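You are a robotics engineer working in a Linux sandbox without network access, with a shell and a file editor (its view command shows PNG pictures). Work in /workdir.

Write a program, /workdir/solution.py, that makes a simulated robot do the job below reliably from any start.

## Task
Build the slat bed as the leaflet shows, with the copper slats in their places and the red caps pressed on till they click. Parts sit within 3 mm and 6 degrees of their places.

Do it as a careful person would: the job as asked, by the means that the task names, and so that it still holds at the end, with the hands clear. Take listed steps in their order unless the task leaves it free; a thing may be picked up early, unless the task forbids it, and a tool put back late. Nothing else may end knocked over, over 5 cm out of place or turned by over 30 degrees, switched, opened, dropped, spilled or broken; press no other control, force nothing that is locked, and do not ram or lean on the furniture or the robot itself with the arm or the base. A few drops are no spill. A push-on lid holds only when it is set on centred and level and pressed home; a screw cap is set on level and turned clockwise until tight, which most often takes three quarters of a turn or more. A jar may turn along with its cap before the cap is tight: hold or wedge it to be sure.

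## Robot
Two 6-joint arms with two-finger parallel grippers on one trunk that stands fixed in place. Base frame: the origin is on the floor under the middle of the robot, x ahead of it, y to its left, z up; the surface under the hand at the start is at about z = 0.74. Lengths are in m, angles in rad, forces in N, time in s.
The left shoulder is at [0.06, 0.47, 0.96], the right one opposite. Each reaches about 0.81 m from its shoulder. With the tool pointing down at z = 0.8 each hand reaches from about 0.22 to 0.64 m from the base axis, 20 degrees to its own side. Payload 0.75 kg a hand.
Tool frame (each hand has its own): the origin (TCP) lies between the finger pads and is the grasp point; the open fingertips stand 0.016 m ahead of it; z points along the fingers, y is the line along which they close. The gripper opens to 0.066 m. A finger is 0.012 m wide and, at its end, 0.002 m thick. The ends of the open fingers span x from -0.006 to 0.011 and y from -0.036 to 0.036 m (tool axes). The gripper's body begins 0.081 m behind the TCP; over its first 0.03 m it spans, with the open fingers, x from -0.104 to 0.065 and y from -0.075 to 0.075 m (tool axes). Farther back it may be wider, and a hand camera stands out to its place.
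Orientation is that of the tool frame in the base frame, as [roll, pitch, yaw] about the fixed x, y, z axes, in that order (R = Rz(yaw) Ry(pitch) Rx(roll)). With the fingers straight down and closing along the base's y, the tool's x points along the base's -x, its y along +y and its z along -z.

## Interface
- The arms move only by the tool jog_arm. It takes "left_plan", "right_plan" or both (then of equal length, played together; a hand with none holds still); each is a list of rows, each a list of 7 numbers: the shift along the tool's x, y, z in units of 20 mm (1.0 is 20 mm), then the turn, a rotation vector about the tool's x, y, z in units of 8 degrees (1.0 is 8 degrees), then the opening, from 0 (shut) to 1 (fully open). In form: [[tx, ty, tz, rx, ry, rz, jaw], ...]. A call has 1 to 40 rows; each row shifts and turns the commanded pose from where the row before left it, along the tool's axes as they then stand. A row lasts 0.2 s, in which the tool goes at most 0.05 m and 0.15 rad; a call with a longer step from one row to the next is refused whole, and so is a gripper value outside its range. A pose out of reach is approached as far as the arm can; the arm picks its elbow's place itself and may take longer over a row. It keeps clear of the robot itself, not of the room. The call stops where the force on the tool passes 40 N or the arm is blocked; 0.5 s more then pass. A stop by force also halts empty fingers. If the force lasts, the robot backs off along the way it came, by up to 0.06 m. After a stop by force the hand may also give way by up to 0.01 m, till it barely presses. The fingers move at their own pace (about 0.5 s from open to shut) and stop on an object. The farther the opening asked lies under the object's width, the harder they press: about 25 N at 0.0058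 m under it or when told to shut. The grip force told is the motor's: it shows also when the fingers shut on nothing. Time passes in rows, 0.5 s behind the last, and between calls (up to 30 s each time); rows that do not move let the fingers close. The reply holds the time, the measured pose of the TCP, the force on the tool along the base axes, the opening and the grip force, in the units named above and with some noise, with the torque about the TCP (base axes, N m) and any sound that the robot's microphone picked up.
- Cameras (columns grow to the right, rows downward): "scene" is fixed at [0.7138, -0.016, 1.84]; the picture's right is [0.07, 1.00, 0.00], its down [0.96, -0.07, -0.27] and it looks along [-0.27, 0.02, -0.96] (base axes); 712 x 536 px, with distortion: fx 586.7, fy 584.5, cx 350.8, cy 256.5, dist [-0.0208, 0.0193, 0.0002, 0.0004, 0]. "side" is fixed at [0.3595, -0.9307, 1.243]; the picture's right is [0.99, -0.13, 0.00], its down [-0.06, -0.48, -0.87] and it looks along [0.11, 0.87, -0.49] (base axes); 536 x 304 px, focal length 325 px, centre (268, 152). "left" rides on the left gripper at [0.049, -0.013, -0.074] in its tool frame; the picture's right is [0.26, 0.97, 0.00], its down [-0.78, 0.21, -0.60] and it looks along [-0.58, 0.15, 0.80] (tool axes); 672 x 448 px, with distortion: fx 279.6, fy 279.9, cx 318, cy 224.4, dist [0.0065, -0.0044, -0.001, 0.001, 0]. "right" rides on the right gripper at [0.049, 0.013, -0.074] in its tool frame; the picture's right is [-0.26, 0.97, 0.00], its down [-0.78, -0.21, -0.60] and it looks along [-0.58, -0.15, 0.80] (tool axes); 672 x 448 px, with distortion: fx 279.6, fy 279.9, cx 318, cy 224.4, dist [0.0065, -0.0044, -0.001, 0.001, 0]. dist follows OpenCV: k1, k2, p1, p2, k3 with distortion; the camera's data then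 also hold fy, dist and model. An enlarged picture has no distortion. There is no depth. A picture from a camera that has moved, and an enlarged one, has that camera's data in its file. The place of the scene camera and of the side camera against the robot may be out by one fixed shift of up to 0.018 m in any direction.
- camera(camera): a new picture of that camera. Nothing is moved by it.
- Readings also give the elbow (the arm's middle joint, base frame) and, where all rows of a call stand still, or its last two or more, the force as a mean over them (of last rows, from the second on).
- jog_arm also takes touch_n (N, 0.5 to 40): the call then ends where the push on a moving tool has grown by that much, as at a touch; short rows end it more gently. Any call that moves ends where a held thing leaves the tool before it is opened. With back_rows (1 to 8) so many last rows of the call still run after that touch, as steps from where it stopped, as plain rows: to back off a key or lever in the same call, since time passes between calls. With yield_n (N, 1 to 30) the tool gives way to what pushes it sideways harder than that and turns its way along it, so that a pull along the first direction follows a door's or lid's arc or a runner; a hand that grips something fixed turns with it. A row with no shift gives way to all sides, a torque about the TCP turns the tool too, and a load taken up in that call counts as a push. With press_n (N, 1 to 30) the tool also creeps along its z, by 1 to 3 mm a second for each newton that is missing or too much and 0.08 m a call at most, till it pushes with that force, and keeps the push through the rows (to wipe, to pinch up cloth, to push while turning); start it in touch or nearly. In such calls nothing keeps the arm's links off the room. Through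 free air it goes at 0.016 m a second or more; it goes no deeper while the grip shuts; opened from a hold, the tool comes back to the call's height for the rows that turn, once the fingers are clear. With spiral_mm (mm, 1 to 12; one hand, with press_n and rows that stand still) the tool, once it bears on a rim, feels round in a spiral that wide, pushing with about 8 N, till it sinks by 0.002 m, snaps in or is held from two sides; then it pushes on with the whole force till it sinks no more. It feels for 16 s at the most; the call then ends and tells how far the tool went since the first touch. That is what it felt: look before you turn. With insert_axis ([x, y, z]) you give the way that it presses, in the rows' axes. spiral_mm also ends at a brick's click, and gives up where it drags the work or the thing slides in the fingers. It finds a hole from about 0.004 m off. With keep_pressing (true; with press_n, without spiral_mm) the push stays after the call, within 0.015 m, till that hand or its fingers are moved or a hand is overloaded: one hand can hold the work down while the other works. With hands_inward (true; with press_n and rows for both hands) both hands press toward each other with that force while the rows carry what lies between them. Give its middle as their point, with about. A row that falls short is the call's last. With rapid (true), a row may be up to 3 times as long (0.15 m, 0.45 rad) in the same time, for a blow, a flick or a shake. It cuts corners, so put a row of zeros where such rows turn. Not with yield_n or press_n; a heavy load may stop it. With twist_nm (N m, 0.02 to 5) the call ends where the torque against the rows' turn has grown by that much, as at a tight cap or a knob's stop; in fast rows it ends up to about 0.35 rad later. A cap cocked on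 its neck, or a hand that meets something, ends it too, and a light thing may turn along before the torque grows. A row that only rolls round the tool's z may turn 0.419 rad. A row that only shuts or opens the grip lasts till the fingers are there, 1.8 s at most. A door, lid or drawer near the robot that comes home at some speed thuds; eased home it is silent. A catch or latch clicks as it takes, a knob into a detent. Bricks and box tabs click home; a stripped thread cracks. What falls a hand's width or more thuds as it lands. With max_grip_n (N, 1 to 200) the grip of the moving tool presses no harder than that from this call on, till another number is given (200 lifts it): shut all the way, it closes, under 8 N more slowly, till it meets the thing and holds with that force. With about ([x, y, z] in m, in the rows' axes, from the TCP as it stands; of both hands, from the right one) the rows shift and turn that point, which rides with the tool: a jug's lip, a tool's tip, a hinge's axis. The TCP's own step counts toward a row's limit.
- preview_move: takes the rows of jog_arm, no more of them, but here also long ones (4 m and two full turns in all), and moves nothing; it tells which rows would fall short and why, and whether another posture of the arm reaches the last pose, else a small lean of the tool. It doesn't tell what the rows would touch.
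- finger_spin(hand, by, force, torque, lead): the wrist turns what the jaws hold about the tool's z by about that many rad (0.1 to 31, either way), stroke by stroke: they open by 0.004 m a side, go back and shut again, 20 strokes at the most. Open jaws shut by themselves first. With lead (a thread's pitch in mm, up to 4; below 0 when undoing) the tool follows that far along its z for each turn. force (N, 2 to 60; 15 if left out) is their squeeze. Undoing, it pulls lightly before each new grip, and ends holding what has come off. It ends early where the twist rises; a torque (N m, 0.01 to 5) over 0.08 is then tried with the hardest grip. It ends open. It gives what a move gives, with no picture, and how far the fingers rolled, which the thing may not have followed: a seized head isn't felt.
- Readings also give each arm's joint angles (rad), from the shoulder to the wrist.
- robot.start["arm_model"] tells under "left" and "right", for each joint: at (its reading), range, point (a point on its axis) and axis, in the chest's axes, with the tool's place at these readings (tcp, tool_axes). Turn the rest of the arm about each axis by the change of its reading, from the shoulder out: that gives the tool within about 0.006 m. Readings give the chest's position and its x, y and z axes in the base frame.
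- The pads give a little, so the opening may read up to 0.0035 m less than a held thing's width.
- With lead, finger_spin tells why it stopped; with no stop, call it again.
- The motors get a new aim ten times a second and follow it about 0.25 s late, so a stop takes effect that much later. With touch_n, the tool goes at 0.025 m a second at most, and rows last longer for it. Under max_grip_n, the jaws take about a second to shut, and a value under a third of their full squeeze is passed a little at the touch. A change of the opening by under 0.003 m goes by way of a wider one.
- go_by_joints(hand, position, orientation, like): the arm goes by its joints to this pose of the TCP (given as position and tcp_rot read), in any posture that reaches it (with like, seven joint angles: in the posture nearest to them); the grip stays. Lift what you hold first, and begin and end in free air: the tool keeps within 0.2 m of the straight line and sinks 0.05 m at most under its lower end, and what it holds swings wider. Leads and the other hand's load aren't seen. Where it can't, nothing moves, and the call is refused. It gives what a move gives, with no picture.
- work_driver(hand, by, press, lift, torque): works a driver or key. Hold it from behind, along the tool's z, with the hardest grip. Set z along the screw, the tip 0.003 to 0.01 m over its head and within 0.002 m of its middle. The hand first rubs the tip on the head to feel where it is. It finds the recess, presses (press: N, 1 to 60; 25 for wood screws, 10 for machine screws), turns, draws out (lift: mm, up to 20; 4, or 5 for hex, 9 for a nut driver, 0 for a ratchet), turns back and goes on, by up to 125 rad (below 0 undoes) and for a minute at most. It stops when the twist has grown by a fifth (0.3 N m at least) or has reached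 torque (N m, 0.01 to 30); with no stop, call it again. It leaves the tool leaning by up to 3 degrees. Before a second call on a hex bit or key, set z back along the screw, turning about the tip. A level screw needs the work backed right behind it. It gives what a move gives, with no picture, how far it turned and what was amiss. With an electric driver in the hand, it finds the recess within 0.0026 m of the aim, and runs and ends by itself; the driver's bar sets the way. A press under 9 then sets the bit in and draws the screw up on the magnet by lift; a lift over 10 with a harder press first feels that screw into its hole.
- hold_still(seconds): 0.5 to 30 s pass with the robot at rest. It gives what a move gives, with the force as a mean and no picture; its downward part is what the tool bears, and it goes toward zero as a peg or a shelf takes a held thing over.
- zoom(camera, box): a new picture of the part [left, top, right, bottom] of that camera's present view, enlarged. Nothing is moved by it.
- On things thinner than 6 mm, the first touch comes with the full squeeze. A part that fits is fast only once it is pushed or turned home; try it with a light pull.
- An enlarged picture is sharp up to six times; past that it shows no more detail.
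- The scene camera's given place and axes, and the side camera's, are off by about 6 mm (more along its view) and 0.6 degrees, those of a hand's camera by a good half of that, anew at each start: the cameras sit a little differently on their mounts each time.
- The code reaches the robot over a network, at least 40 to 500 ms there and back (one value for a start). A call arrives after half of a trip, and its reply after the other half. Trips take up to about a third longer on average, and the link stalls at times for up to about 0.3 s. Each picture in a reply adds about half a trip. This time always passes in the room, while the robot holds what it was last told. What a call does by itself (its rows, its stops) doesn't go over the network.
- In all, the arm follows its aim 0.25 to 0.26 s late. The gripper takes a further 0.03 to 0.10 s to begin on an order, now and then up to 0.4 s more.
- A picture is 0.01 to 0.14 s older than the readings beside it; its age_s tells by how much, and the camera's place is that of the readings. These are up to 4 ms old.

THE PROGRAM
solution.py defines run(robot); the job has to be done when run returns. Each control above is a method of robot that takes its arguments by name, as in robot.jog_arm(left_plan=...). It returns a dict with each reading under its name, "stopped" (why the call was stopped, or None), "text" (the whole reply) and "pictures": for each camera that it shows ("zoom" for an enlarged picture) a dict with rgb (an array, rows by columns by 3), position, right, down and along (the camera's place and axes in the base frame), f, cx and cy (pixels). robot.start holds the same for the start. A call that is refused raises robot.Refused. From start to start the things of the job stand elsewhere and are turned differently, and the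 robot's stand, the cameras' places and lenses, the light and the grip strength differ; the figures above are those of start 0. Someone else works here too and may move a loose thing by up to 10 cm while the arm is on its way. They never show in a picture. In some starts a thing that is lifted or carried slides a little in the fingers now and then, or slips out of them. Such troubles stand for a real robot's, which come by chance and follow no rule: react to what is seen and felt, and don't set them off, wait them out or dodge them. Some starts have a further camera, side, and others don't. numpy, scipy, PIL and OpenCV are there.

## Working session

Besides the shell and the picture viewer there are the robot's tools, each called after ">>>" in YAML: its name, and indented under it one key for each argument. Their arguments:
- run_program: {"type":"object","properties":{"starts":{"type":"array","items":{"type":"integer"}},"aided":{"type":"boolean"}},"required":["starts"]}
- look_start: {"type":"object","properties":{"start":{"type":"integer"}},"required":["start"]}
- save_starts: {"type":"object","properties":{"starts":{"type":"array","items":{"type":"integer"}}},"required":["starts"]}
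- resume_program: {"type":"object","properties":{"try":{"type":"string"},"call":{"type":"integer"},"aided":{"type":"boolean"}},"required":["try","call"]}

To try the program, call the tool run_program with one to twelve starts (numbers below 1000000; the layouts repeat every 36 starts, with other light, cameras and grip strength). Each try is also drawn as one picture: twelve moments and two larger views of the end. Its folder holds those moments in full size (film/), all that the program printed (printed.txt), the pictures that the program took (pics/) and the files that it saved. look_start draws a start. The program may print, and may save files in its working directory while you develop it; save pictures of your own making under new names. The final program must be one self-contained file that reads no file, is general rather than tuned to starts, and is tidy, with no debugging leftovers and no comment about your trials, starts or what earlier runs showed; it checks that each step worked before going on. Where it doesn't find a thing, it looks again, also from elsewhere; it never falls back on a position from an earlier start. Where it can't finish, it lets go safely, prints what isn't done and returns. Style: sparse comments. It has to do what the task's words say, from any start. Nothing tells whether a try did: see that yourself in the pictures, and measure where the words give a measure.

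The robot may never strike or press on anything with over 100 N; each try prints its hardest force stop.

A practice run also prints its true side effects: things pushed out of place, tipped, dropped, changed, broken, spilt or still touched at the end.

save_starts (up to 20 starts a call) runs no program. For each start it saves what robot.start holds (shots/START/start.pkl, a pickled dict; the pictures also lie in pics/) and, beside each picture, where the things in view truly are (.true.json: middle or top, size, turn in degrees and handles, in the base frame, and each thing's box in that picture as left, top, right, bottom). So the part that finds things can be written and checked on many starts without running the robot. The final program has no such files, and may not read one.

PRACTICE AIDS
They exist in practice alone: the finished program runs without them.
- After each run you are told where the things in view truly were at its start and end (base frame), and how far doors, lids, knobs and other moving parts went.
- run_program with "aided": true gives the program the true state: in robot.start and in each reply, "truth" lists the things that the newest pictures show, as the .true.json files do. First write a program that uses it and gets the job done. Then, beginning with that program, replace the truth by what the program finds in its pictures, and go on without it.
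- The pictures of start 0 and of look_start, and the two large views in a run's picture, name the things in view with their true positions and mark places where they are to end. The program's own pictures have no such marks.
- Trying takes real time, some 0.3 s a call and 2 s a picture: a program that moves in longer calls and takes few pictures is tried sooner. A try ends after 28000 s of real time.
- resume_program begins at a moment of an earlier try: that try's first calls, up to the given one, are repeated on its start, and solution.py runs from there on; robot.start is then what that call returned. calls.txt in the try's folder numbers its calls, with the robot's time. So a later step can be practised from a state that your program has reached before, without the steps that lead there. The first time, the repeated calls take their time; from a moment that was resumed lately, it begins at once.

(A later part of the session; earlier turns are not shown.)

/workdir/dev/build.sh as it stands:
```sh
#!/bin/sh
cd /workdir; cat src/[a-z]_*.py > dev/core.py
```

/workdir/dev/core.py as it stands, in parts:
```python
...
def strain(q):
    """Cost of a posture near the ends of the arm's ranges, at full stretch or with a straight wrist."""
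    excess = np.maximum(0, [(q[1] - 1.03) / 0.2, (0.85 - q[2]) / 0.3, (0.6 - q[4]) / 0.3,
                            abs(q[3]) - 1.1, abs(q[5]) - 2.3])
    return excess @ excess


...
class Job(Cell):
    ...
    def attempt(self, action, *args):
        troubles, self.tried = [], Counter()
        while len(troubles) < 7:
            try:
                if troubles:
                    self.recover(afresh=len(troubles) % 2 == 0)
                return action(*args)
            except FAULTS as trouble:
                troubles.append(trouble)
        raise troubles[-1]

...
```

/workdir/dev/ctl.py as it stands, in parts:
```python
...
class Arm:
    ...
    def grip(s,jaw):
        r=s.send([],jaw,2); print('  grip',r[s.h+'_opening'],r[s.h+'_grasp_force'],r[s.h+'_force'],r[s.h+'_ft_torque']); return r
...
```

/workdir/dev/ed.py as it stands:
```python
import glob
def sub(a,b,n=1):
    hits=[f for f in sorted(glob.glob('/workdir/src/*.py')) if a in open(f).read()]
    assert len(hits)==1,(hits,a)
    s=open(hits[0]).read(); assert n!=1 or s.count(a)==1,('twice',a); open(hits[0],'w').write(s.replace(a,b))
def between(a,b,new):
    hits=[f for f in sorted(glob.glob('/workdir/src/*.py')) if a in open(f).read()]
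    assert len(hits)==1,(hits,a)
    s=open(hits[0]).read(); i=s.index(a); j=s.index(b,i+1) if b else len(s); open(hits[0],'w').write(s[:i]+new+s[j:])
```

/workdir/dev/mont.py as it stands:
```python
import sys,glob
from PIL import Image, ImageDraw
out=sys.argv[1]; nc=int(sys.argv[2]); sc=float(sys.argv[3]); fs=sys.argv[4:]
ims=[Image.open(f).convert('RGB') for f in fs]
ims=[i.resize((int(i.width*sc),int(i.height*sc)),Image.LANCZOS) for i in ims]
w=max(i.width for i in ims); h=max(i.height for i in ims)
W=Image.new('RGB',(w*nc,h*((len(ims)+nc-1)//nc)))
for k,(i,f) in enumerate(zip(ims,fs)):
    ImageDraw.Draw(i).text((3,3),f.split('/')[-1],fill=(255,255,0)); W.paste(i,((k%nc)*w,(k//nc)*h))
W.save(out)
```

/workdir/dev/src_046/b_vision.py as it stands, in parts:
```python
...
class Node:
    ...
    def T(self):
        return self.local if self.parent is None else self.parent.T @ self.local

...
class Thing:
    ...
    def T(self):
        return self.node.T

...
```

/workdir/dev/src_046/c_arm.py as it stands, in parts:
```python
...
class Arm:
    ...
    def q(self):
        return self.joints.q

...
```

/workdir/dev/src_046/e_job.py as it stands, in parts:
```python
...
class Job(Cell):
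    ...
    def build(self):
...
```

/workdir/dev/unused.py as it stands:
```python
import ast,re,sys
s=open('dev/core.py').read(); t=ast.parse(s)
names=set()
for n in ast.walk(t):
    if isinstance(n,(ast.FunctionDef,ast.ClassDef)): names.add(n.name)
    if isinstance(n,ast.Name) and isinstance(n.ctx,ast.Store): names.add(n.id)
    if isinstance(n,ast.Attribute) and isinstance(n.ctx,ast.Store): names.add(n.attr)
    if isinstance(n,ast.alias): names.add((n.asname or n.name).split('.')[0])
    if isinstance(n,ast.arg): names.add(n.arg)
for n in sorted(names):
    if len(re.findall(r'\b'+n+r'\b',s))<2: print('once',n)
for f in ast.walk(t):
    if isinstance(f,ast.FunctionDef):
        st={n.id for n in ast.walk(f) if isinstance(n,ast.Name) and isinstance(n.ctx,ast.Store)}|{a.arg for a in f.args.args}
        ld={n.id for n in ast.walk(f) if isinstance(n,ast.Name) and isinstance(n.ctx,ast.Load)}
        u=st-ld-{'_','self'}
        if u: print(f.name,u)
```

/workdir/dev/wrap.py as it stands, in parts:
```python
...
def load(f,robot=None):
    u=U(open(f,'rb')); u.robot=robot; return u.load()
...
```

```bash
cd /workdir; cp solution.py dev/final_046.py
for s in 2015 2051 2026 2032; do awk '{print $4,$5,$6,$7}' runs/046_start$s/calls.txt | sort | uniq -c | tr '\n' ';'; echo; grep -n go_by runs/046_start$s/calls.txt | tr '\n' ';'; echo; ls runs/046_start$s/pics | grep scene.png | tr '\n' ' '; echo; done; sed -n 47,135p src/d_cell.py
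```

```text
    125 camera   ;      4 go_by_joints   ;    108 hold_still   ;    388 jog_arm   ;    112 zoom   ;
1:1 3.5 s go_by_joints;2:2 7.0 s go_by_joints;102:102 306.3 s go_by_joints;103:103 307.3 s go_by_joints;
000_scene.png 004_scene.png 005_scene.png 011_scene.png 056_scene.png 057_scene.png 092_scene.png 132_scene.png 
    124 camera   ;      4 go_by_joints   ;    112 hold_still   ;    384 jog_arm   ;    110 zoom   ;
1:1 3.6 s go_by_joints;2:2 7.0 s go_by_joints;89:89 263.2 s go_by_joints;90:90 264.0 s go_by_joints;
000_scene.png 004_scene.png 005_scene.png 010_scene.png 055_scene.png 056_scene.png 116_scene.png 
    125 camera   ;      4 go_by_joints   ;    122 hold_still   ;    357 jog_arm   ;    123 zoom   ;
1:1 3.3 s go_by_joints;2:2 6.9 s go_by_joints;132:132 358.1 s go_by_joints;133:133 359.0 s go_by_joints;
000_scene.png 004_scene.png 005_scene.png 010_scene.png 058_scene.png 059_scene.png 695_scene.png 
    106 camera   ;      4 go_by_joints   ;     90 hold_still   ;    307 jog_arm   ;    102 zoom   ;
1:1 3.0 s go_by_joints;2:2 6.6 s go_by_joints;96:96 261.6 s go_by_joints;97:97 262.6 s go_by_joints;
000_scene.png 004_scene.png 005_scene.png 011_scene.png 056_scene.png 057_scene.png 124_scene.png 
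    def send(self, aims, wait=0):
        """Plays aims, given for one arm or both, after so many rows that leave time for the jaws."""
        rows = {arm: [[0] * 6] * wait + arm.rows(aims[arm]) for arm in aims}
        count = max(map(len, rows.values())) + 2
        plans = {arm.side + "_plan": [row + [arm.asked / FULL_OPENING] for row in (plan + [[0] * 6] * count)[:count]]
                 for arm, plan in rows.items()}
        for i in range(0, count, 40):
            self.act(self.robot.jog_arm, **{name: plan[i:i + 40] for name, plan in plans.items()})

    def move(self, arm, postures, opening=None):
        if opening is not None:
            arm.asked = opening
        self.send({arm: arm.lead(postures)}, wait=0 if opening is None else 2)
        if arm.lost:
            raise Trouble(f"the {arm.held.name} is no longer in the hand")

    def jump(self, arm, q):
        """Goes to a posture by the joints, which also makes the commanded pose a known one."""
        T = pose(arm.shoulder) @ links(q)[2]
        angles = [np.arctan2(T[2, 1], T[2, 2]), -np.arcsin(T[2, 0]), yaw_of(T)]
        arm.aim_at(q)
        self.act(self.robot.go_by_joints, hand=arm.side, position=T[:3, 3].tolist(),
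                 orientation=list(map(float, angles)), like=np.insert(q * arm.signs, 2, 0).tolist())

    def crowded(self, arm, postures, room=0.02):
        others = self.other(arm).bodies()
        return any(gap(arm.bodies(q), others, room) < room for q in postures[::-2])

    def rise(self, arm):
        """Postures that take the hand, or what it holds, up to where it can travel."""
        short = CRUISE - lowest(arm.bodies())
        if short < 3 * MM:
            return []
        clear = backed(arm.T, min(0.035, short))
        if arm.held or arm.solve(clear) is None:
            clear = arm.drawn_in(raised(arm.T, min(0.045, short)))
        top = raised(clear, arm.T[2, 3] + short + MM - clear[2, 3])
        return arm.line(top) if arm.held and arm.solve(top) is not None else arm.line(clear, arm.drawn_in(top))

    def passage(self, arm, first, last, room):
        """A swing between two postures that keeps off the other arm, drawn in or turned aside if need be."""
        def detours(q):
            drawn_in = np.r_[q[0], -0.35, 1.95, q[3:]]
            aside = [q + np.r_[turn, -0.1, 0.15, 0, 0, 0] for turn in (0.3, -0.3, 0.6, -0.6)]
            return [[], [(q + drawn_in) / 2], [drawn_in]] + [[via] for via in aside]

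        @functools.lru_cache(None)
        def leg(a, b):
            path = arm.swing(np.array(a), np.array(b))
            free = not self.crowded(arm, path, room) and all(gap(arm.bodies(q), bounds) > 0 for q in path[::2])
            return path if free else None

        bounds = self.bounds if all(gap(arm.bodies(q), self.bounds) > 0 for q in (first, last)) else []
        ways = [[first, *out, *back, last] for out in detours(first) for back in detours(last)]
        for stops in sorted(ways, key=lambda w: len(w) / 10 + np.linalg.norm(np.diff(w, axis=0)[:, :3], axis=1).sum()):
            legs = [(tuple(a), tuple(b)) for a, b in zip(stops, stops[1:])]
            if all(leg(*ends) for ends in legs):
                return [q for ends in legs for q in leg(*ends)]
        return None

    def travel(self, arm, q, then=(), opening=None):
        """Goes up, over to a posture and on along straight lines; an idle other arm makes way."""
        up, onward, other = self.rise(arm), arm.line(*then, start=arm.bodies(q)[0][1]), self.other(arm)
        first = (up or [arm.q])[-1]
        if not (other.held or other.busy or q is arm.rest) and self.crowded(arm, up + arm.swing(first, q) + onward):
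            self.travel(other, other.rest)
        path = self.passage(arm, first, q, 0.02) or self.passage(arm, first, q, 0.008)
        if path is None or self.crowded(arm, onward, 0.008):
            raise Trouble("the arms are in each other's way")
        if up and opening is not None:
            self.move(arm, up)
            up = []
        self.move(arm, up + path + onward, opening)

    def choose_rest(self, arm):
        """An arm waits turned outward, as far round as it takes to leave the scene camera's view free."""
        table = corners(np.arange(0.3, 0.7, 0.05), np.arange(-0.65, 0.55, 0.05), [TABLE])
        options = [np.r_[waist * arm.outward, arm.rest[1:]] for waist in (1.45, 1.9, 2.35)]
        arm.rest = min(options, key=lambda q: hidden(self.scene.T[:3, 3], table, arm.bodies(q)).mean() + abs(q[0]) / 15)

    def park(self):
        for arm in sorted(self.arms, key=lambda a: -a.T[2, 3]):
            if self.adrift or abs(arm.q - arm.rest).max() > 0.1:
                self.travel(arm, arm.rest, opening=None if arm.held else FULL_OPENING)
        if self.adrift:
            for arm in self.arms:
                self.jump(arm, arm.rest)
            self.adrift = False
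```

```bash
cd /workdir; show(){ awk -v a=$2 -v b=$3 '$1>=a && $1<=b {printf "%s %s %s|", $1,$2,substr($4,1,4)} END {print ""}' runs/046_start$1/calls.txt; }; echo 2015; show 2015 48 104; echo 2051; show 2051 60 92; echo 2026; show 2026 112 134; echo 2032; show 2032 72 98; for s in 2051 2026 2032; do ls runs/046_start$s/film | tr '\n' ' '; echo; done; ls runs/046_start2051/pics | grep png | awk -F_ '$1>=85 && $1<=118' | tr '\n' ' '; echo;  ls runs/046_start2032/pics | grep png | awk -F_ '$1>=85 && $1<=126' | tr '\n' ' '
```

```text
2015
48 140.4 jog_|49 142.1 jog_|50 142.3 came|51 146.4 jog_|52 148.1 jog_|53 155.4 jog_|54 156.9 jog_|55 160.7 jog_|56 167.2 jog_|57 167.3 came|58 171.4 jog_|59 173.5 jog_|60 180.4 jog_|61 181.9 jog_|62 185.7 jog_|63 189.8 jog_|64 190.0 came|65 194.0 jog_|66 195.7 jog_|67 197.2 jog_|68 200.7 jog_|69 209.2 jog_|70 209.4 zoom|71 209.7 came|72 210.0 zoom|73 218.4 jog_|74 218.6 came|75 218.9 zoom|76 223.4 jog_|77 223.6 came|78 227.6 jog_|79 229.3 jog_|80 237.1 jog_|81 238.7 jog_|82 247.9 jog_|83 250.4 jog_|84 250.6 came|85 254.2 jog_|86 258.7 jog_|87 258.8 came|88 262.9 jog_|89 264.6 jog_|90 268.5 jog_|91 270.4 jog_|92 272.5 jog_|93 272.6 zoom|94 274.6 jog_|95 276.3 jog_|96 277.9 jog_|97 281.3 jog_|98 290.3 jog_|99 293.0 jog_|100 296.3 jog_|101 305.4 jog_|102 306.3 go_b|103 307.3 go_b|104 307.4 zoom|
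2051
60 173.6 jog_|61 175.2 jog_|62 178.8 jog_|63 182.7 jog_|64 182.8 came|65 186.7 jog_|66 188.3 jog_|67 195.9 jog_|68 197.4 jog_|69 206.5 jog_|70 208.9 jog_|71 208.9 came|72 212.6 jog_|73 217.2 jog_|74 217.2 came|75 221.5 jog_|76 223.1 jog_|77 227.3 jog_|78 228.9 jog_|79 230.8 jog_|80 230.9 zoom|81 232.7 jog_|82 234.2 jog_|83 235.8 jog_|84 239.0 jog_|85 247.8 jog_|86 250.4 jog_|87 253.6 jog_|88 262.4 jog_|89 263.2 go_b|90 264.0 go_b|91 264.1 zoom|92 264.4 came|
2026
112 311.1 zoom|113 312.6 hold|114 312.8 came|115 314.6 hold|116 314.8 zoom|117 317.5 jog_|118 318.8 hold|119 319.0 zoom|120 320.6 hold|121 320.8 came|122 323.6 jog_|123 331.9 jog_|124 333.9 jog_|125 335.8 jog_|126 338.6 jog_|127 340.6 jog_|128 342.8 jog_|129 344.7 jog_|130 353.6 jog_|131 357.1 jog_|132 358.1 go_b|133 359.0 go_b|134 360.2 hold|
2032
72 205.9 zoom|73 208.5 jog_|74 208.7 zoom|75 211.3 jog_|76 211.5 zoom|77 214.0 jog_|78 214.3 zoom|79 216.8 jog_|80 217.0 zoom|81 219.5 jog_|82 219.7 zoom|83 222.2 jog_|84 222.4 zoom|85 224.9 jog_|86 225.1 zoom|87 226.7 jog_|88 228.4 jog_|89 230.2 jog_|90 233.5 jog_|91 243.1 jog_|92 245.2 jog_|93 248.6 jog_|94 257.7 jog_|95 260.7 jog_|96 261.6 go_b|97 262.6 go_b|98 262.8 zoom|
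00_0s.png 01_40s.png 02_96s.png 03_174s.png 04_248s.png 05_369s.png 06_513s.png 07_750s.png 08_880s.png 09_1095s.png 10_1283s.png 11_1508s.png 
00_0s.png 01_46s.png 02_101s.png 03_167s.png 04_265s.png 05_374s.png 06_599s.png 07_782s.png 08_966s.png 09_1207s.png 10_1421s.png 11_1682s.png 
00_0s.png 01_25s.png 02_98s.png 03_140s.png 04_206s.png 05_317s.png 06_450s.png 07_707s.png 08_829s.png 09_982s.png 10_1217s.png 11_1404s.png 
091_left.png 094_right.png 101_zoom.png 115_zoom.png 116_scene.png 117_zoom.png 
086_zoom.png 088_zoom.png 090_zoom.png 093_zoom.png 095_zoom.png 097_zoom.png 099_zoom.png 102_zoom.png 104_zoom.png 106_zoom.png 108_zoom.png 123_zoom.png 124_scene.png 125_zoom.png 
```

```bash
cd /workdir; A=runs/046_start2051/pics; B=runs/046_start2032/pics; python dev/mont.py v/m1.png 3 0.75 $A/056_scene.png $A/101_zoom.png $A/116_scene.png $B/057_scene.png $B/108_zoom.png $B/124_scene.png; ls runs/046_start2026/pics | grep png | awk -F_ '$1>=118 && $1<=175' | tr '\n' ' '; awk '$1>=92 && $1<=150 {printf "%s %s %s|", $1,$2,substr($4,1,4)} END {print ""}' runs/046_start2026/calls.txt
```

```text
118_right.png 121_zoom.png 123_right.png 127_zoom.png 129_right.png 132_right.png 140_zoom.png 142_right.png 144_zoom.png 147_zoom.png 149_right.png 165_zoom.png 171_zoom.png 173_right.png 92 265.2 hold|93 265.5 came|94 267.9 jog_|95 269.1 hold|96 269.3 zoom|97 270.9 hold|98 271.1 came|99 273.6 jog_|100 276.9 jog_|101 279.0 jog_|102 279.2 zoom|103 279.8 came|104 289.0 jog_|105 290.3 jog_|106 290.6 came|107 294.9 jog_|108 296.6 jog_|109 305.4 jog_|110 309.6 jog_|111 310.9 hold|112 311.1 zoom|113 312.6 hold|114 312.8 came|115 314.6 hold|116 314.8 zoom|117 317.5 jog_|118 318.8 hold|119 319.0 zoom|120 320.6 hold|121 320.8 came|122 323.6 jog_|123 331.9 jog_|124 333.9 jog_|125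 335.8 jog_|126 338.6 jog_|127 340.6 jog_|128 342.8 jog_|129 344.7 jog_|130 353.6 jog_|131 357.1 jog_|132 358.1 go_b|133 359.0 go_b|134 360.2 hold|135 360.5 zoom|136 369.6 jog_|137 373.7 jog_|138 382.4 jog_|139 383.6 hold|140 383.8 zoom|141 385.3 hold|142 385.5 came|143 388.4 jog_|144 389.6 hold|145 389.8 zoom|146 391.4 hold|147 391.7 came|148 394.8 jog_|149 396.0 hold|150 396.3 zoom|
```

View /workdir/v/m1.png

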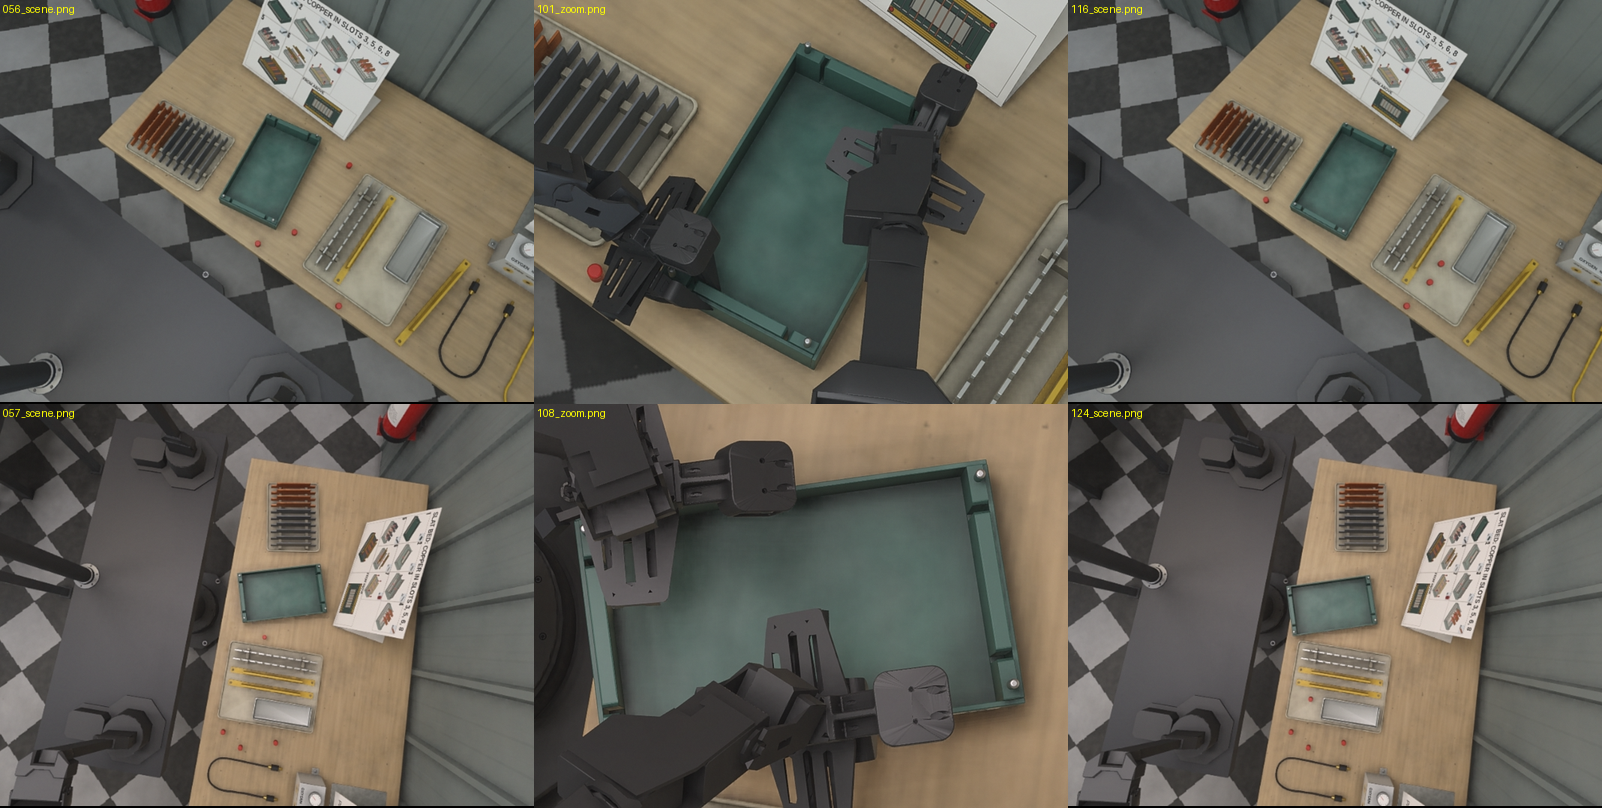

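```bash
cd /workdir; A=runs/046_start2026/pics; python dev/mont.py v/m1.png 3 0.8 $A/132_right.png $A/140_zoom.png $A/142_right.png $A/147_zoom.png $A/149_right.png $A/165_zoom.png; for p in 132_right 142_right 149_right 173_right; do python -c "
import json;d=json.load(open('$A/$p.json'));print('$p',d['position'],d['along'])"; done
```

```text
132_right [0.5999, -0.2748, 0.9095] [-0.8656, 0.1354, -0.4821]
142_right [0.2916, 0.0953, 0.8831] [0.889, -0.1639, -0.4276]
149_right [0.2932, 0.0944, 0.8544] [0.8905, -0.1648, -0.4241]
173_right [0.2857, 0.0952, 0.8715] [0.9213, -0.1643, -0.3523]
```

View /workdir/v/m1.png

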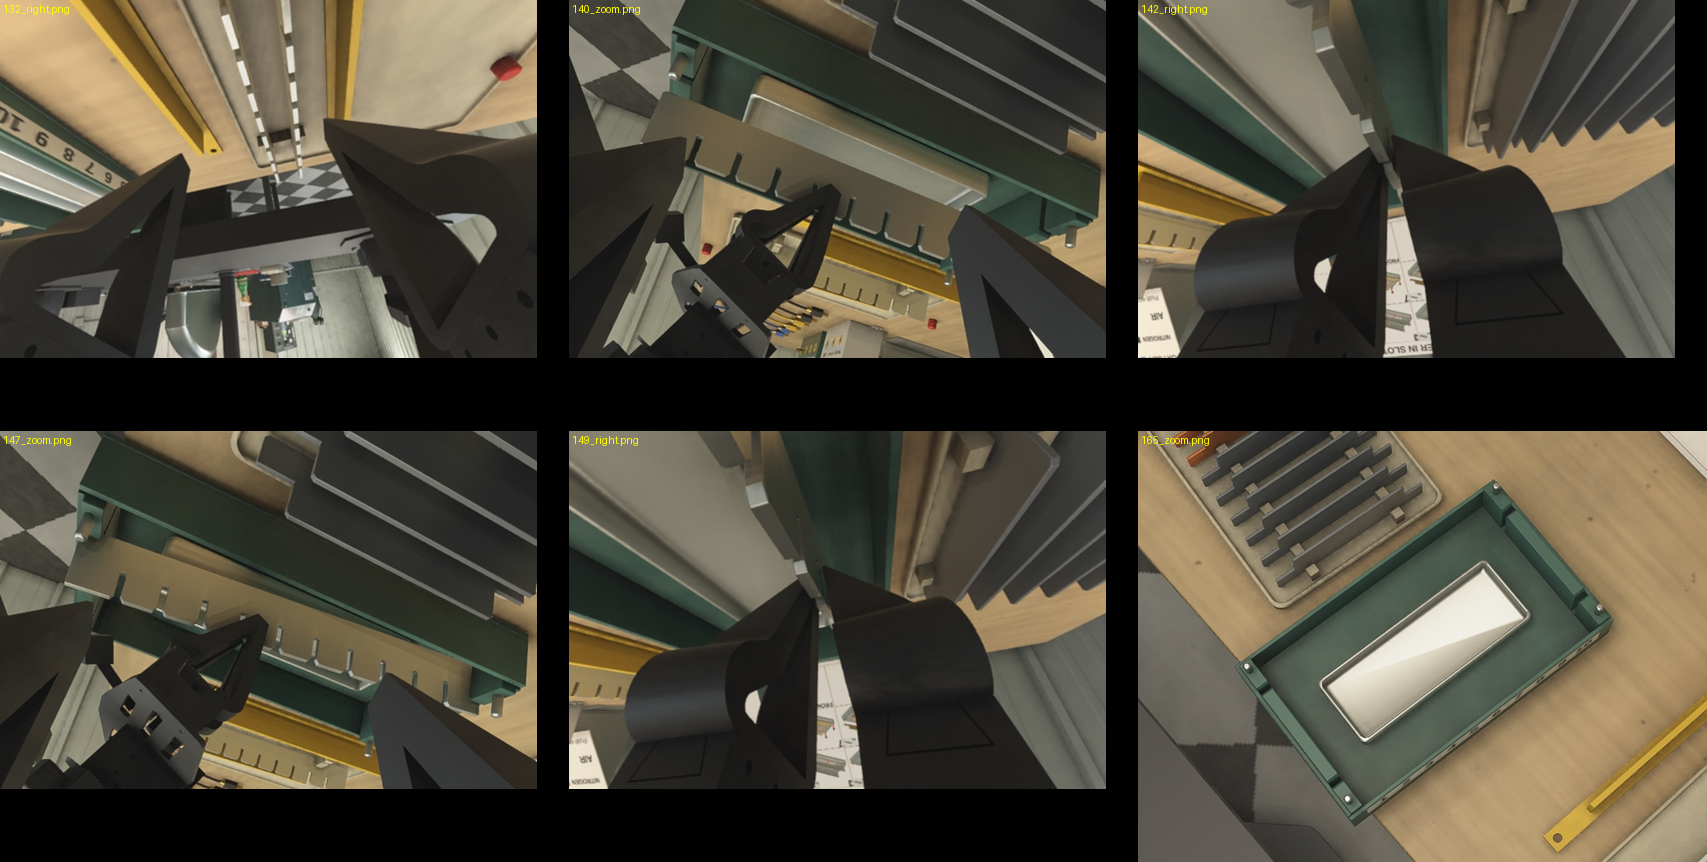

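```bash
cd /workdir
cat > solution.py <<'E'
def run(robot):
    print(robot.start.get("stopped"))
    print(robot.start["text"][:1500])
    r = robot.hold_still(seconds=1)
    print({k: r[k] for k in ("right_force", "right_ft_torque", "right_position", "right_tcp_rot", "right_opening")})
    robot.camera(camera="left")
    robot.camera(camera="right")
    robot.camera(camera="scene")
E
```

```text
(no output)
```

>>> resume_program:
  try: "046_start2026"
  call: 122

```text
start 2026: the program ran to its end; ended at 326 s after 4 calls; force stops 1, the hardest at 40 N; side effects: sb comb0 is still touched; picture: runs/047_start2026/film.png
truly, at the start (base frame, m): slat frame middle [0.498, -0.024, 0.773], turned -13.0 degrees; slag pan middle [0.537, -0.457, 0.755], turned 0.0 degrees; slat comb middle [0.485, -0.267, 0.768], turned 0.0 degrees; slat comb middle [0.485, -0.297, 0.768], turned 0.0 degrees; steel slat middle [0.442, 0.281, 0.769], turned -6.0 degrees; steel slat middle [0.439, 0.255, 0.769], turned -6.0 degrees; copper slat middle [0.452, 0.385, 0.769], turned -6.0 degrees; steel slat middle [0.437, 0.229, 0.769], turned -6.0 degrees; copper slat middle [0.449, 0.359, 0.769], turned -6.0 degrees; copper slat middle [0.447, 0.333, 0.769], turned -6.0 degrees; steel slat middle [0.434, 0.203, 0.769], turned -6.0 degrees; copper slat middle [0.444, 0.307, 0.769], turned -6.0 degrees; steel slat middle [0.432, 0.178, 0.769], turned -6.0 degrees; steel slat middle [0.429, 0.152, 0.769], turned -6.0 degrees; fence middle [0.524, -0.198, 0.758], turned -1.0 degrees; fence middle [0.481, -0.34, 0.763], turned -175.0 degrees
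truly, at the end (base frame, m): slat frame middle [0.407, 0.016, 0.773], turned -4.0 degrees; slag pan middle [0.406, 0.016, 0.757], turned -3.0 degrees; slat comb middle [0.405, 0.069, 0.802], turned 177.0 degrees; slat comb middle [0.485, -0.297, 0.768], turned 0.0 degrees; steel slat middle [0.442, 0.281, 0.769], turned -6.0 degrees; steel slat middle [0.439, 0.255, 0.769], turned -6.0 degrees; copper slat middle [0.452, 0.385, 0.769], turned -6.0 degrees; steel slat middle [0.437, 0.229, 0.769], turned -6.0 degrees; copper slat middle [0.449, 0.359, 0.769], turned -6.0 degrees; copper slat middle [0.447, 0.333, 0.769], turned -6.0 degrees; steel slat middle [0.434, 0.203, 0.769], turned -6.0 degrees; copper slat middle [0.444, 0.307, 0.769], turned -6.0 degrees; steel slat middle [0.432, 0.178, 0.769], turned -6.0 degrees; steel slat middle [0.429, 0.152, 0.769], turned -6.0 degrees; fence middle [0.524, -0.198, 0.758], turned -1.0 degrees; fence middle [0.481, -0.34, 0.763], turned -175.0 degrees
stopped in row 8 (right hand): the force on the tool passed its limit at 40 N (the readings are from after the stop); the commanded pose is now the measured one
time: 323.6
left_position: [0.3537, 0.2532, 0.9276]
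left_tcp_rot: [-3.08, 0.611, 1.681]
left_force: [0.7, 0.1, 0.0]
left_ft_torque: [-0.01, -0.02, -0.01]
left_opening: 0.0657
left_grasp_force: 0.1
left_joint angles: [0.333, 0.009, 0.0, 2.157, 0.761, 0.908, -1.611]
left_elbow: [0.1153, 0.447, 1.2572]
right_position: [0.3661, 0.081, 0.8231]
right_tcp_rot: [-3.136, 0.557, 3.126]
right_force: [0.7, 1.6, -1.8]
right_ft_torque: [-0.07, 0.02, 0.0]
right_opening: 0.0041
right_grasp_force: 28.0
right_joint angles: [1.223, 1.091, 0.0, 0.66, -0.557, 1.25, 1.381]
right_elbow: [0.1608, -0.1931, 1.0455]
right joints allow a turn about the tool's z of: [1.571, -4.363]
chest position: [-0.0001, 0.0, 0.96]
chest axes: [[1.0, 0.0, 0.0], [0.0, 1.0, 0.0], [0.0, 0.0, 1.0]]
stops so far: 1, the hardest at 40 N
stopped in row 8 (right hand): the force on the tool passed its limit at 40 N (the readings are from after the stop); the commanded pose is now the measured one
{'right_force': [-0.4, -0.5, -0.9], 'right_ft_torque': [-0.02, 0.09, 0.03], 'right_position': [0.366, 0.081, 0.8229], 'right_tcp_rot': [-3.136, 0.557, 3.126], 'right_opening': 0.0041}
```

>>> resume_program:
  try: "046_start2026"
  call: 128

```text
start 2026: the program ran to its end; ended at 346 s after 4 calls; force stops 4, the hardest at 40 N; side effects: sb comb0 is still touched; picture: runs/048_start2026/film.png
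truly, at the start (base frame, m): slat frame middle [0.498, -0.024, 0.773], turned -13.0 degrees; slag pan middle [0.537, -0.457, 0.755], turned 0.0 degrees; slat comb middle [0.485, -0.267, 0.768], turned 0.0 degrees; slat comb middle [0.485, -0.297, 0.768], turned 0.0 degrees; steel slat middle [0.442, 0.281, 0.769], turned -6.0 degrees; steel slat middle [0.439, 0.255, 0.769], turned -6.0 degrees; copper slat middle [0.452, 0.385, 0.769], turned -6.0 degrees; steel slat middle [0.437, 0.229, 0.769], turned -6.0 degrees; copper slat middle [0.449, 0.359, 0.769], turned -6.0 degrees; copper slat middle [0.447, 0.333, 0.769], turned -6.0 degrees; steel slat middle [0.434, 0.203, 0.769], turned -6.0 degrees; copper slat middle [0.444, 0.307, 0.769], turned -6.0 degrees; steel slat middle [0.432, 0.178, 0.769], turned -6.0 degrees; steel slat middle [0.429, 0.152, 0.769], turned -6.0 degrees; fence middle [0.524, -0.198, 0.758], turned -1.0 degrees; fence middle [0.481, -0.34, 0.763], turned -175.0 degrees
truly, at the end (base frame, m): slat frame middle [0.407, 0.016, 0.773], turned -4.0 degrees; slag pan middle [0.406, 0.016, 0.757], turned -3.0 degrees; slat comb middle [0.417, 0.051, 0.866], turned 176.0 degrees; slat comb middle [0.485, -0.297, 0.768], turned 0.0 degrees; steel slat middle [0.442, 0.281, 0.769], turned -6.0 degrees; steel slat middle [0.439, 0.255, 0.769], turned -6.0 degrees; copper slat middle [0.452, 0.385, 0.769], turned -6.0 degrees; steel slat middle [0.437, 0.229, 0.769], turned -6.0 degrees; copper slat middle [0.449, 0.359, 0.769], turned -6.0 degrees; copper slat middle [0.447, 0.333, 0.769], turned -6.0 degrees; steel slat middle [0.434, 0.203, 0.769], turned -6.0 degrees; copper slat middle [0.444, 0.307, 0.769], turned -6.0 degrees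; steel slat middle [0.432, 0.178, 0.769], turned -6.0 degrees; steel slat middle [0.429, 0.152, 0.769], turned -6.0 degrees; fence middle [0.524, -0.198, 0.758], turned -1.0 degrees; fence middle [0.481, -0.34, 0.763], turned -175.0 degrees
stopped in row 7 (right hand): the force on the tool passed its limit at 40 N (the readings are from after the stop); the commanded pose is now the measured one
time: 342.8
left_position: [0.0976, 0.7838, 1.0466]
left_tcp_rot: [-3.141, 0.103, -1.691]
left_force: [0.5, -2.2, -2.0]
left_ft_torque: [0.16, -0.09, -0.01]
left_opening: 0.0657
left_grasp_force: 0.1
left_joint angles: [-1.452, -0.208, 0.0, 1.847, 0.0, 1.4, -0.002]
left_elbow: [0.0563, 0.463, 1.2642]
right_position: [0.3815, 0.0625, 0.8887]
right_tcp_rot: [-3.065, 0.52, -3.135]
right_force: [-6.7, -17.2, -4.2]
right_ft_torque: [0.14, -0.09, 0.14]
right_opening: 0.0041
right_grasp_force: 28.0
right_joint angles: [1.185, 1.058, 0.0, 0.492, -0.511, 1.47, 1.218]
right_elbow: [0.1708, -0.2001, 1.0545]
right joints allow a turn about the tool's z of: [1.745, -4.189]
chest position: [-0.0001, 0.0, 0.96]
chest axes: [[1.0, 0.0, 0.0], [0.0, 1.0, 0.0], [0.0, 0.0, 1.0]]
stops so far: 4, the hardest at 40 N
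stopped in row 7 (right hand): the force on the tool passed its limit at 40 N (the readings are from after the stop); the commanded pose is now the measured one
{'right_force': [2.9, 7.8, -0.3], 'right_ft_torque': [-0.2, 0.11, -0.1], 'right_position': [0.3798, 0.0635, 0.8879], 'right_tcp_rot': [-3.063, 0.518, -3.13], 'right_opening': 0.0041}
```

```bash
cd /workdir; cp solution.py dev/probe.py; cp dev/final_046.py solution.py; grep -n "^BLOCK_TOP\|^COMB_BASE\|COMB_TOP\b.*=\|^FLOOR\|PIN_TOP.*=" src/a_geometry.py | head; sed -n 1,20p src/c_arm.py; grep -n "def solve" -A24 src/c_arm.py; grep -n "def drawn_in" -A14 src/c_arm.py; ls runs/04[78]_start2026/pics | tail -14 | tr '\n' ' '
```

```text
195:FLOOR, BLOCK_TOP, PIN_TOP, COMB_Y, PIN_X, PIN_Y = 6.9, 49.4, 66, 54, 143, 76
196:COMB_BASE, COMB_TOP, NOTCH_FLOOR, FENCE_BASE, CAP_TOP = 9.1, 38.3, 20.5, 4.5, 16.8


# ---------------------------------------------------------------- arms

UPPER_ARM, ELBOW_SET, FOREARM, WRIST_TO_TOOL = 0.3, 0.0596, 0.3, 0.1997
JOINT_LOW = np.array([-2.9, -1.2, 0.42, -2.2, 0.22, -2.95])
JOINT_HIGH = np.array([2.9, 1.195, 2.75, 2.2, 2.1, 2.95])
FLEX = spread(0.6, 0.15)        # what the model of an arm leaves unexplained in any one posture
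JITTER = spread(0.15, 0.06)     # and what it leaves unexplained in any one picture
GIVE = np.array([4, 4.2, 3.8, 8, 8, 8]) * MM      # rad that the joints yield per N m
PAD = np.array([3, 0, 10]) * MM
ROW = np.repeat([0.02, np.radians(8)], 3)
PLATE, COLUMN = (0.131, 0.13, -0.123), 0.115      # the trunk from a shoulder: its plate's corner, an arm's foot
SLIGHT = np.array([0.6, 1.5, 1.5, 1.5, 1.5, 1.5]) * MM      # joint moves that are not worth making


def links(q):
    """Poses of upper arm, forearm and tool, from the shoulder."""
    upper = rot_z(q[0]) @ rot_y(q[1])
    fore = upper @ rot_y(q[2])
126:    def solve(self, T, spare=0.0):
127-        q = posture(inv(self.base.T) @ T @ inv(self.tool.local))
128-        if q is not None:
129-            q = q - self.joints.error
130-            if (q > JOINT_LOW + spare).all() and (q < JOINT_HIGH - spare).all() \
131-                    and q[2] > JOINT_LOW[2] + min(5 * spare, 0.15) \
132-                    and (spare < 0 or T[0, 3] > 0.38 or self.off_trunk(q)):
133-                return q
134-        return None
135-
136-    def off_trunk(self, q):
137-        points = carry(links(q)[2], np.vstack([HAND.skin[::2], finger_shape(66).vertices])) * (1, self.outward, 1)
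138-        return (points > PLATE).any(1).all() and np.linalg.norm(points[:, :2], axis=1).min() > COLUMN
139-
140-    def need(self, T):
141-        q = self.solve(T, -0.02)
142-        if q is None:
143-            raise Trouble(f"the {self.side} hand cannot reach {T[:3, 3].round(3)}")
144-        return q
145-
146-    def drawn_in(self, T):
147-        """The pose, brought nearer to the shoulder if it lies just out of reach."""
148-        inward = (self.shoulder - T[:3, 3]) * (1, 1, 0)
149-        poses = (pose(d * inward / np.linalg.norm(inward)) @ T for d in np.arange(0, 0.06, 0.003))
150-        return next((P for P in poses if self.solve(P, 0.002) is not None), T)
146:    def drawn_in(self, T):
147-        """The pose, brought nearer to the shoulder if it lies just out of reach."""
148-        inward = (self.shoulder - T[:3, 3]) * (1, 1, 0)
149-        poses = (pose(d * inward / np.linalg.norm(inward)) @ T for d in np.arange(0, 0.06, 0.003))
150-        return next((P for P in poses if self.solve(P, 0.002) is not None), T)
151-
152-    def bodies(self, q=None, opening=None, loaded=True):
153-        base = self.base.T
154-        upper, fore, tool = (base @ T for T in links((self.q if q is None else q) + self.joints.error))
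155-        tool = tool @ self.tool.local
156-        out = gripper(tool, self.opening if opening is None else opening) + [(LINK, fore), (LINK, upper)]
157-        if self.held and loaded:
158-            out.append((self.held.shape, tool @ inv(self.T) @ self.held.T))
159-        return out
160-
154_left.json 154_left.png 155_right.json 155_right.png 156_scene.json 156_scene.png  runs/048_start2026/pics: 163_left.json 163_left.png 164_right.json 164_right.png 165_scene.json 165_scene.png 
```

```bash
cd /workdir; cat > dev/t73.py <<'E'
from dry import *
import multiprocessing, inspect as I
A,B=map(float,sys.argv[1:3])
def strain(q):
    excess = np.maximum(0, [(q[1] - 1.03) / 0.2, (A - q[2]) / B, (0.6 - q[4]) / 0.3, abs(q[3]) - 1.1, abs(q[5]) - 2.3])
    return excess @ excess
core.strain=strain
class D(Dry):
    def move(s,arm,postures,opening=None,**k):
        if len(postures): s.low.append((min(q[2] for q in postures),sys._getframe(1).f_code.co_name,s.part.name[-4:] if s.part else '-'))
        super().move(arm,postures,opening,**k)
    def grasp(s,arm,thing,turn,grip):
        s.leans.append(round(np.degrees(np.arccos(-grip.T[2,2])))); super().grasp(arm,thing,turn,grip)
def go(n):
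    j=D(n); j.low=[]; j.leans=[]; res='ok'
    try: j.build()
    except (Stop,Trouble) as e: res='FAIL '+str(e)
    return n,res,j.low,j.leans,sum(l>1 for _,l,_ in j.costs),dict(j.hits)
if __name__=='__main__':
    with multiprocessing.Pool(2) as p: R=p.map(go,list(map(int,sys.argv[3:])) or range(36),1)
    print([ (r[0],r[1],r[5]) for r in R if r[1]!='ok' or r[5]])
    low=[x for r in R for x in r[2]]
    for lim in (.5,.6,.7,.8): print(lim,sum(x[0]<lim for x in low),collections.Counter(x[1] for x in low if x[0]<lim).most_common(5))
    print('leans',sorted(collections.Counter(l for r in R for l in r[3]).items()),'handovers',sum(r[4] for r in R))
    print(' '.join('%d:%d/%d'%(r[0],sum(x[0]<.55 for x in r[2]),sum(x[0]<.7 for x in r[2])) for r in R))
E
export PYTHONPATH=$PYTHONPATH:dev; time python dev/t73.py .85 .3; python dev/t73.py .9 .2
```

```text
[]
0.5 27 [('travel', 23), ('grasp', 4)]
0.6 129 [('travel', 91), ('grasp', 27), ('insert', 9), ('fit', 2)]
0.7 540 [('travel', 337), ('insert', 83), ('fit', 52), ('grasp', 50), ('press', 16)]
0.8 1366 [('travel', 700), ('insert', 317), ('fit', 185), ('grasp', 77), ('press', 59)]
leans [(0, 241), (10, 199), (20, 178), (28, 57), (30, 89), (35, 6), (42, 51), (48, 1)] handovers 103
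0:0/13 1:3/22 2:4/24 3:2/27 4:2/12 5:0/9 6:1/4 7:2/17 8:4/19 9:3/17 10:1/12 11:1/11 12:2/21 13:3/17 14:3/10 15:0/9 16:2/10 17:1/12 18:3/20 19:2/21 20:1/15 21:1/13 22:3/36 23:1/12 24:0/7 25:2/20 26:3/13 27:3/20 28:1/10 29:1/19 30:0/8 31:0/9 32:1/17 33:2/17 34:0/8 35:0/9
[]
0.5 13 [('travel', 10), ('grasp', 3)]
0.6 58 [('travel', 40), ('grasp', 17), ('fit', 1)]
0.7 232 [('travel', 151), ('grasp', 41), ('insert', 26), ('fit', 11), ('take', 2)]
0.8 739 [('travel', 441), ('insert', 113), ('fit', 72), ('grasp', 61), ('take', 27)]
leans [(0, 221), (10, 188), (20, 202), (28, 60), (30, 84), (35, 17), (42, 55), (48, 1)] handovers 108
0:0/3 1:0/9 2:0/5 3:2/9 4:1/6 5:0/5 6:0/0 7:0/6 8:0/7 9:3/8 10:1/5 11:2/7 12:0/6 13:0/2 14:2/6 15:0/6 16:2/4 17:1/9 18:2/5 19:2/18 20:1/10 21:0/6 22:4/21 23:0/2 24:0/3 25:1/4 26:0/5 27:3/15 28:1/8 29:0/8 30:0/2 31:0/5 32:0/5 33:1/6 34:0/5 35:0/1
real	3m33.908s
user	6m55.037s
sys	0m0.444s
```

```bash
cd /workdir; export PYTHONPATH=$PYTHONPATH:dev; cat > /tmp/e3.py <<'E'
from ed import *
sub('(0.85 - q[2]) / 0.3','(0.9 - q[2]) / 0.2')
sub('while len(troubles) < 7:','while len(troubles) < 11:')
E
python /tmp/e3.py; cp dev/core.py /tmp/core_old.py; sh dev/build.sh; diff /tmp/core_old.py dev/core.py
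J=2 python dev/dry.py > /tmp/dry2.out 2>&1; grep -c " ok " /tmp/dry2.out; grep -v " ok " /tmp/dry2.out | cut -c1-200; grep '{' /tmp/dry2.out | cut -c1-200;  grep -o 'slide[12]' /tmp/dry2.out | sort | uniq -c
```

```text
1155c1155
<     excess = np.maximum(0, [(q[1] - 1.03) / 0.2, (0.85 - q[2]) / 0.3, (0.6 - q[4]) / 0.3,
---
>     excess = np.maximum(0, [(q[1] - 1.03) / 0.2, (0.9 - q[2]) / 0.2, (0.6 - q[4]) / 0.3,
2241c2241
<         while len(troubles) < 7:
---
>         while len(troubles) < 11:
36
      1 slide1
     31 slide2
```

```bash
cd /workdir; export PYTHONPATH=$PYTHONPATH:dev; L=1 timeout 560 python dev/dry.py > /tmp/dry3.out 2>&1; grep -c " ok " /tmp/dry3.out; wc -l < /tmp/dry3.out; grep -v " ok " /tmp/dry3.out | cut -c1-160; grep '{' /tmp/dry3.out | cut -c1-200
```

```text
34
36
12 FAIL no place to stand a cap @9 move_cap<clear_away<place_frame HEAD edge+19 ho0  rows273  25s
14 FAIL no place to stand a cap @9 move_cap<clear_away<place_frame LY-129 edge+172 ho0  rows270  83s
 4 ok HEAD slide2 (563 27 170)>(463 -13 180) r>side[ 457. -281.] r>side[ 461. -328.] r>up[ 465. -281.] Rpin edge-64 ho1 pa0.2 co1.0 fe1.1 ca7.6 rows2912 {'tray:set_down4': 1} 20s
 7 ok LY-8 slide2 (571 -15 162)>(451 35 162) r>side[ 469. -286.] r>up[ 465. -339.] Rpin edge-96 ho2 pa0.8 co1.0 fe1.4 ca6.0 rows2974 {'tray:set_down4': 1} 15s
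 9 ok fakecap LY123 slide2 (571 27 -3)>(461 -3 -3) r>side[ 407. -302.] r>up[ 455. -302.] Rpin edge-21 ho2 pa0.0 co0.7 fe1.1 ca6.0 rows3191 {'tray:set_down4': 1} 15s
11 ok LY-119 slide2 (512 -102 -92)>(442 -92 -92) r>side[ 493. -300.] r>up[ 465. -340.] edge+72 ho0 pa0.0 co0.0 fe0.1 ca6.0 rows2543 {'tray:set_down4': 1} 13s
13 ok LY-126 r>side[ 418. -276.] r>up[ 425. -312.] Rpin edge+34 ho2 pa0.1 co0.7 fe0.7 ca6.1 rows2844 {'tray:set_down4': 1} 18s
25 ok LY-2 r>up[ 255. -312.] slide2 (484 -92 179)>(414 -152 179) r>side[ 407. -392.] r>up[ 415. -292.] edge+35 ho0 ca6.1 pa0.0 co0.0 fe0.0 rows2471 {'tray:set_down4': 1} 24s
```

```bash
cd /workdir; sh dev/build.sh; python dev/unused.py; awk 'length>120' dev/core.py; cp dev/core.py solution.py; cp solution.py dev/final_049.py; cp -r src dev/src_049
```

```text
(no output)
```

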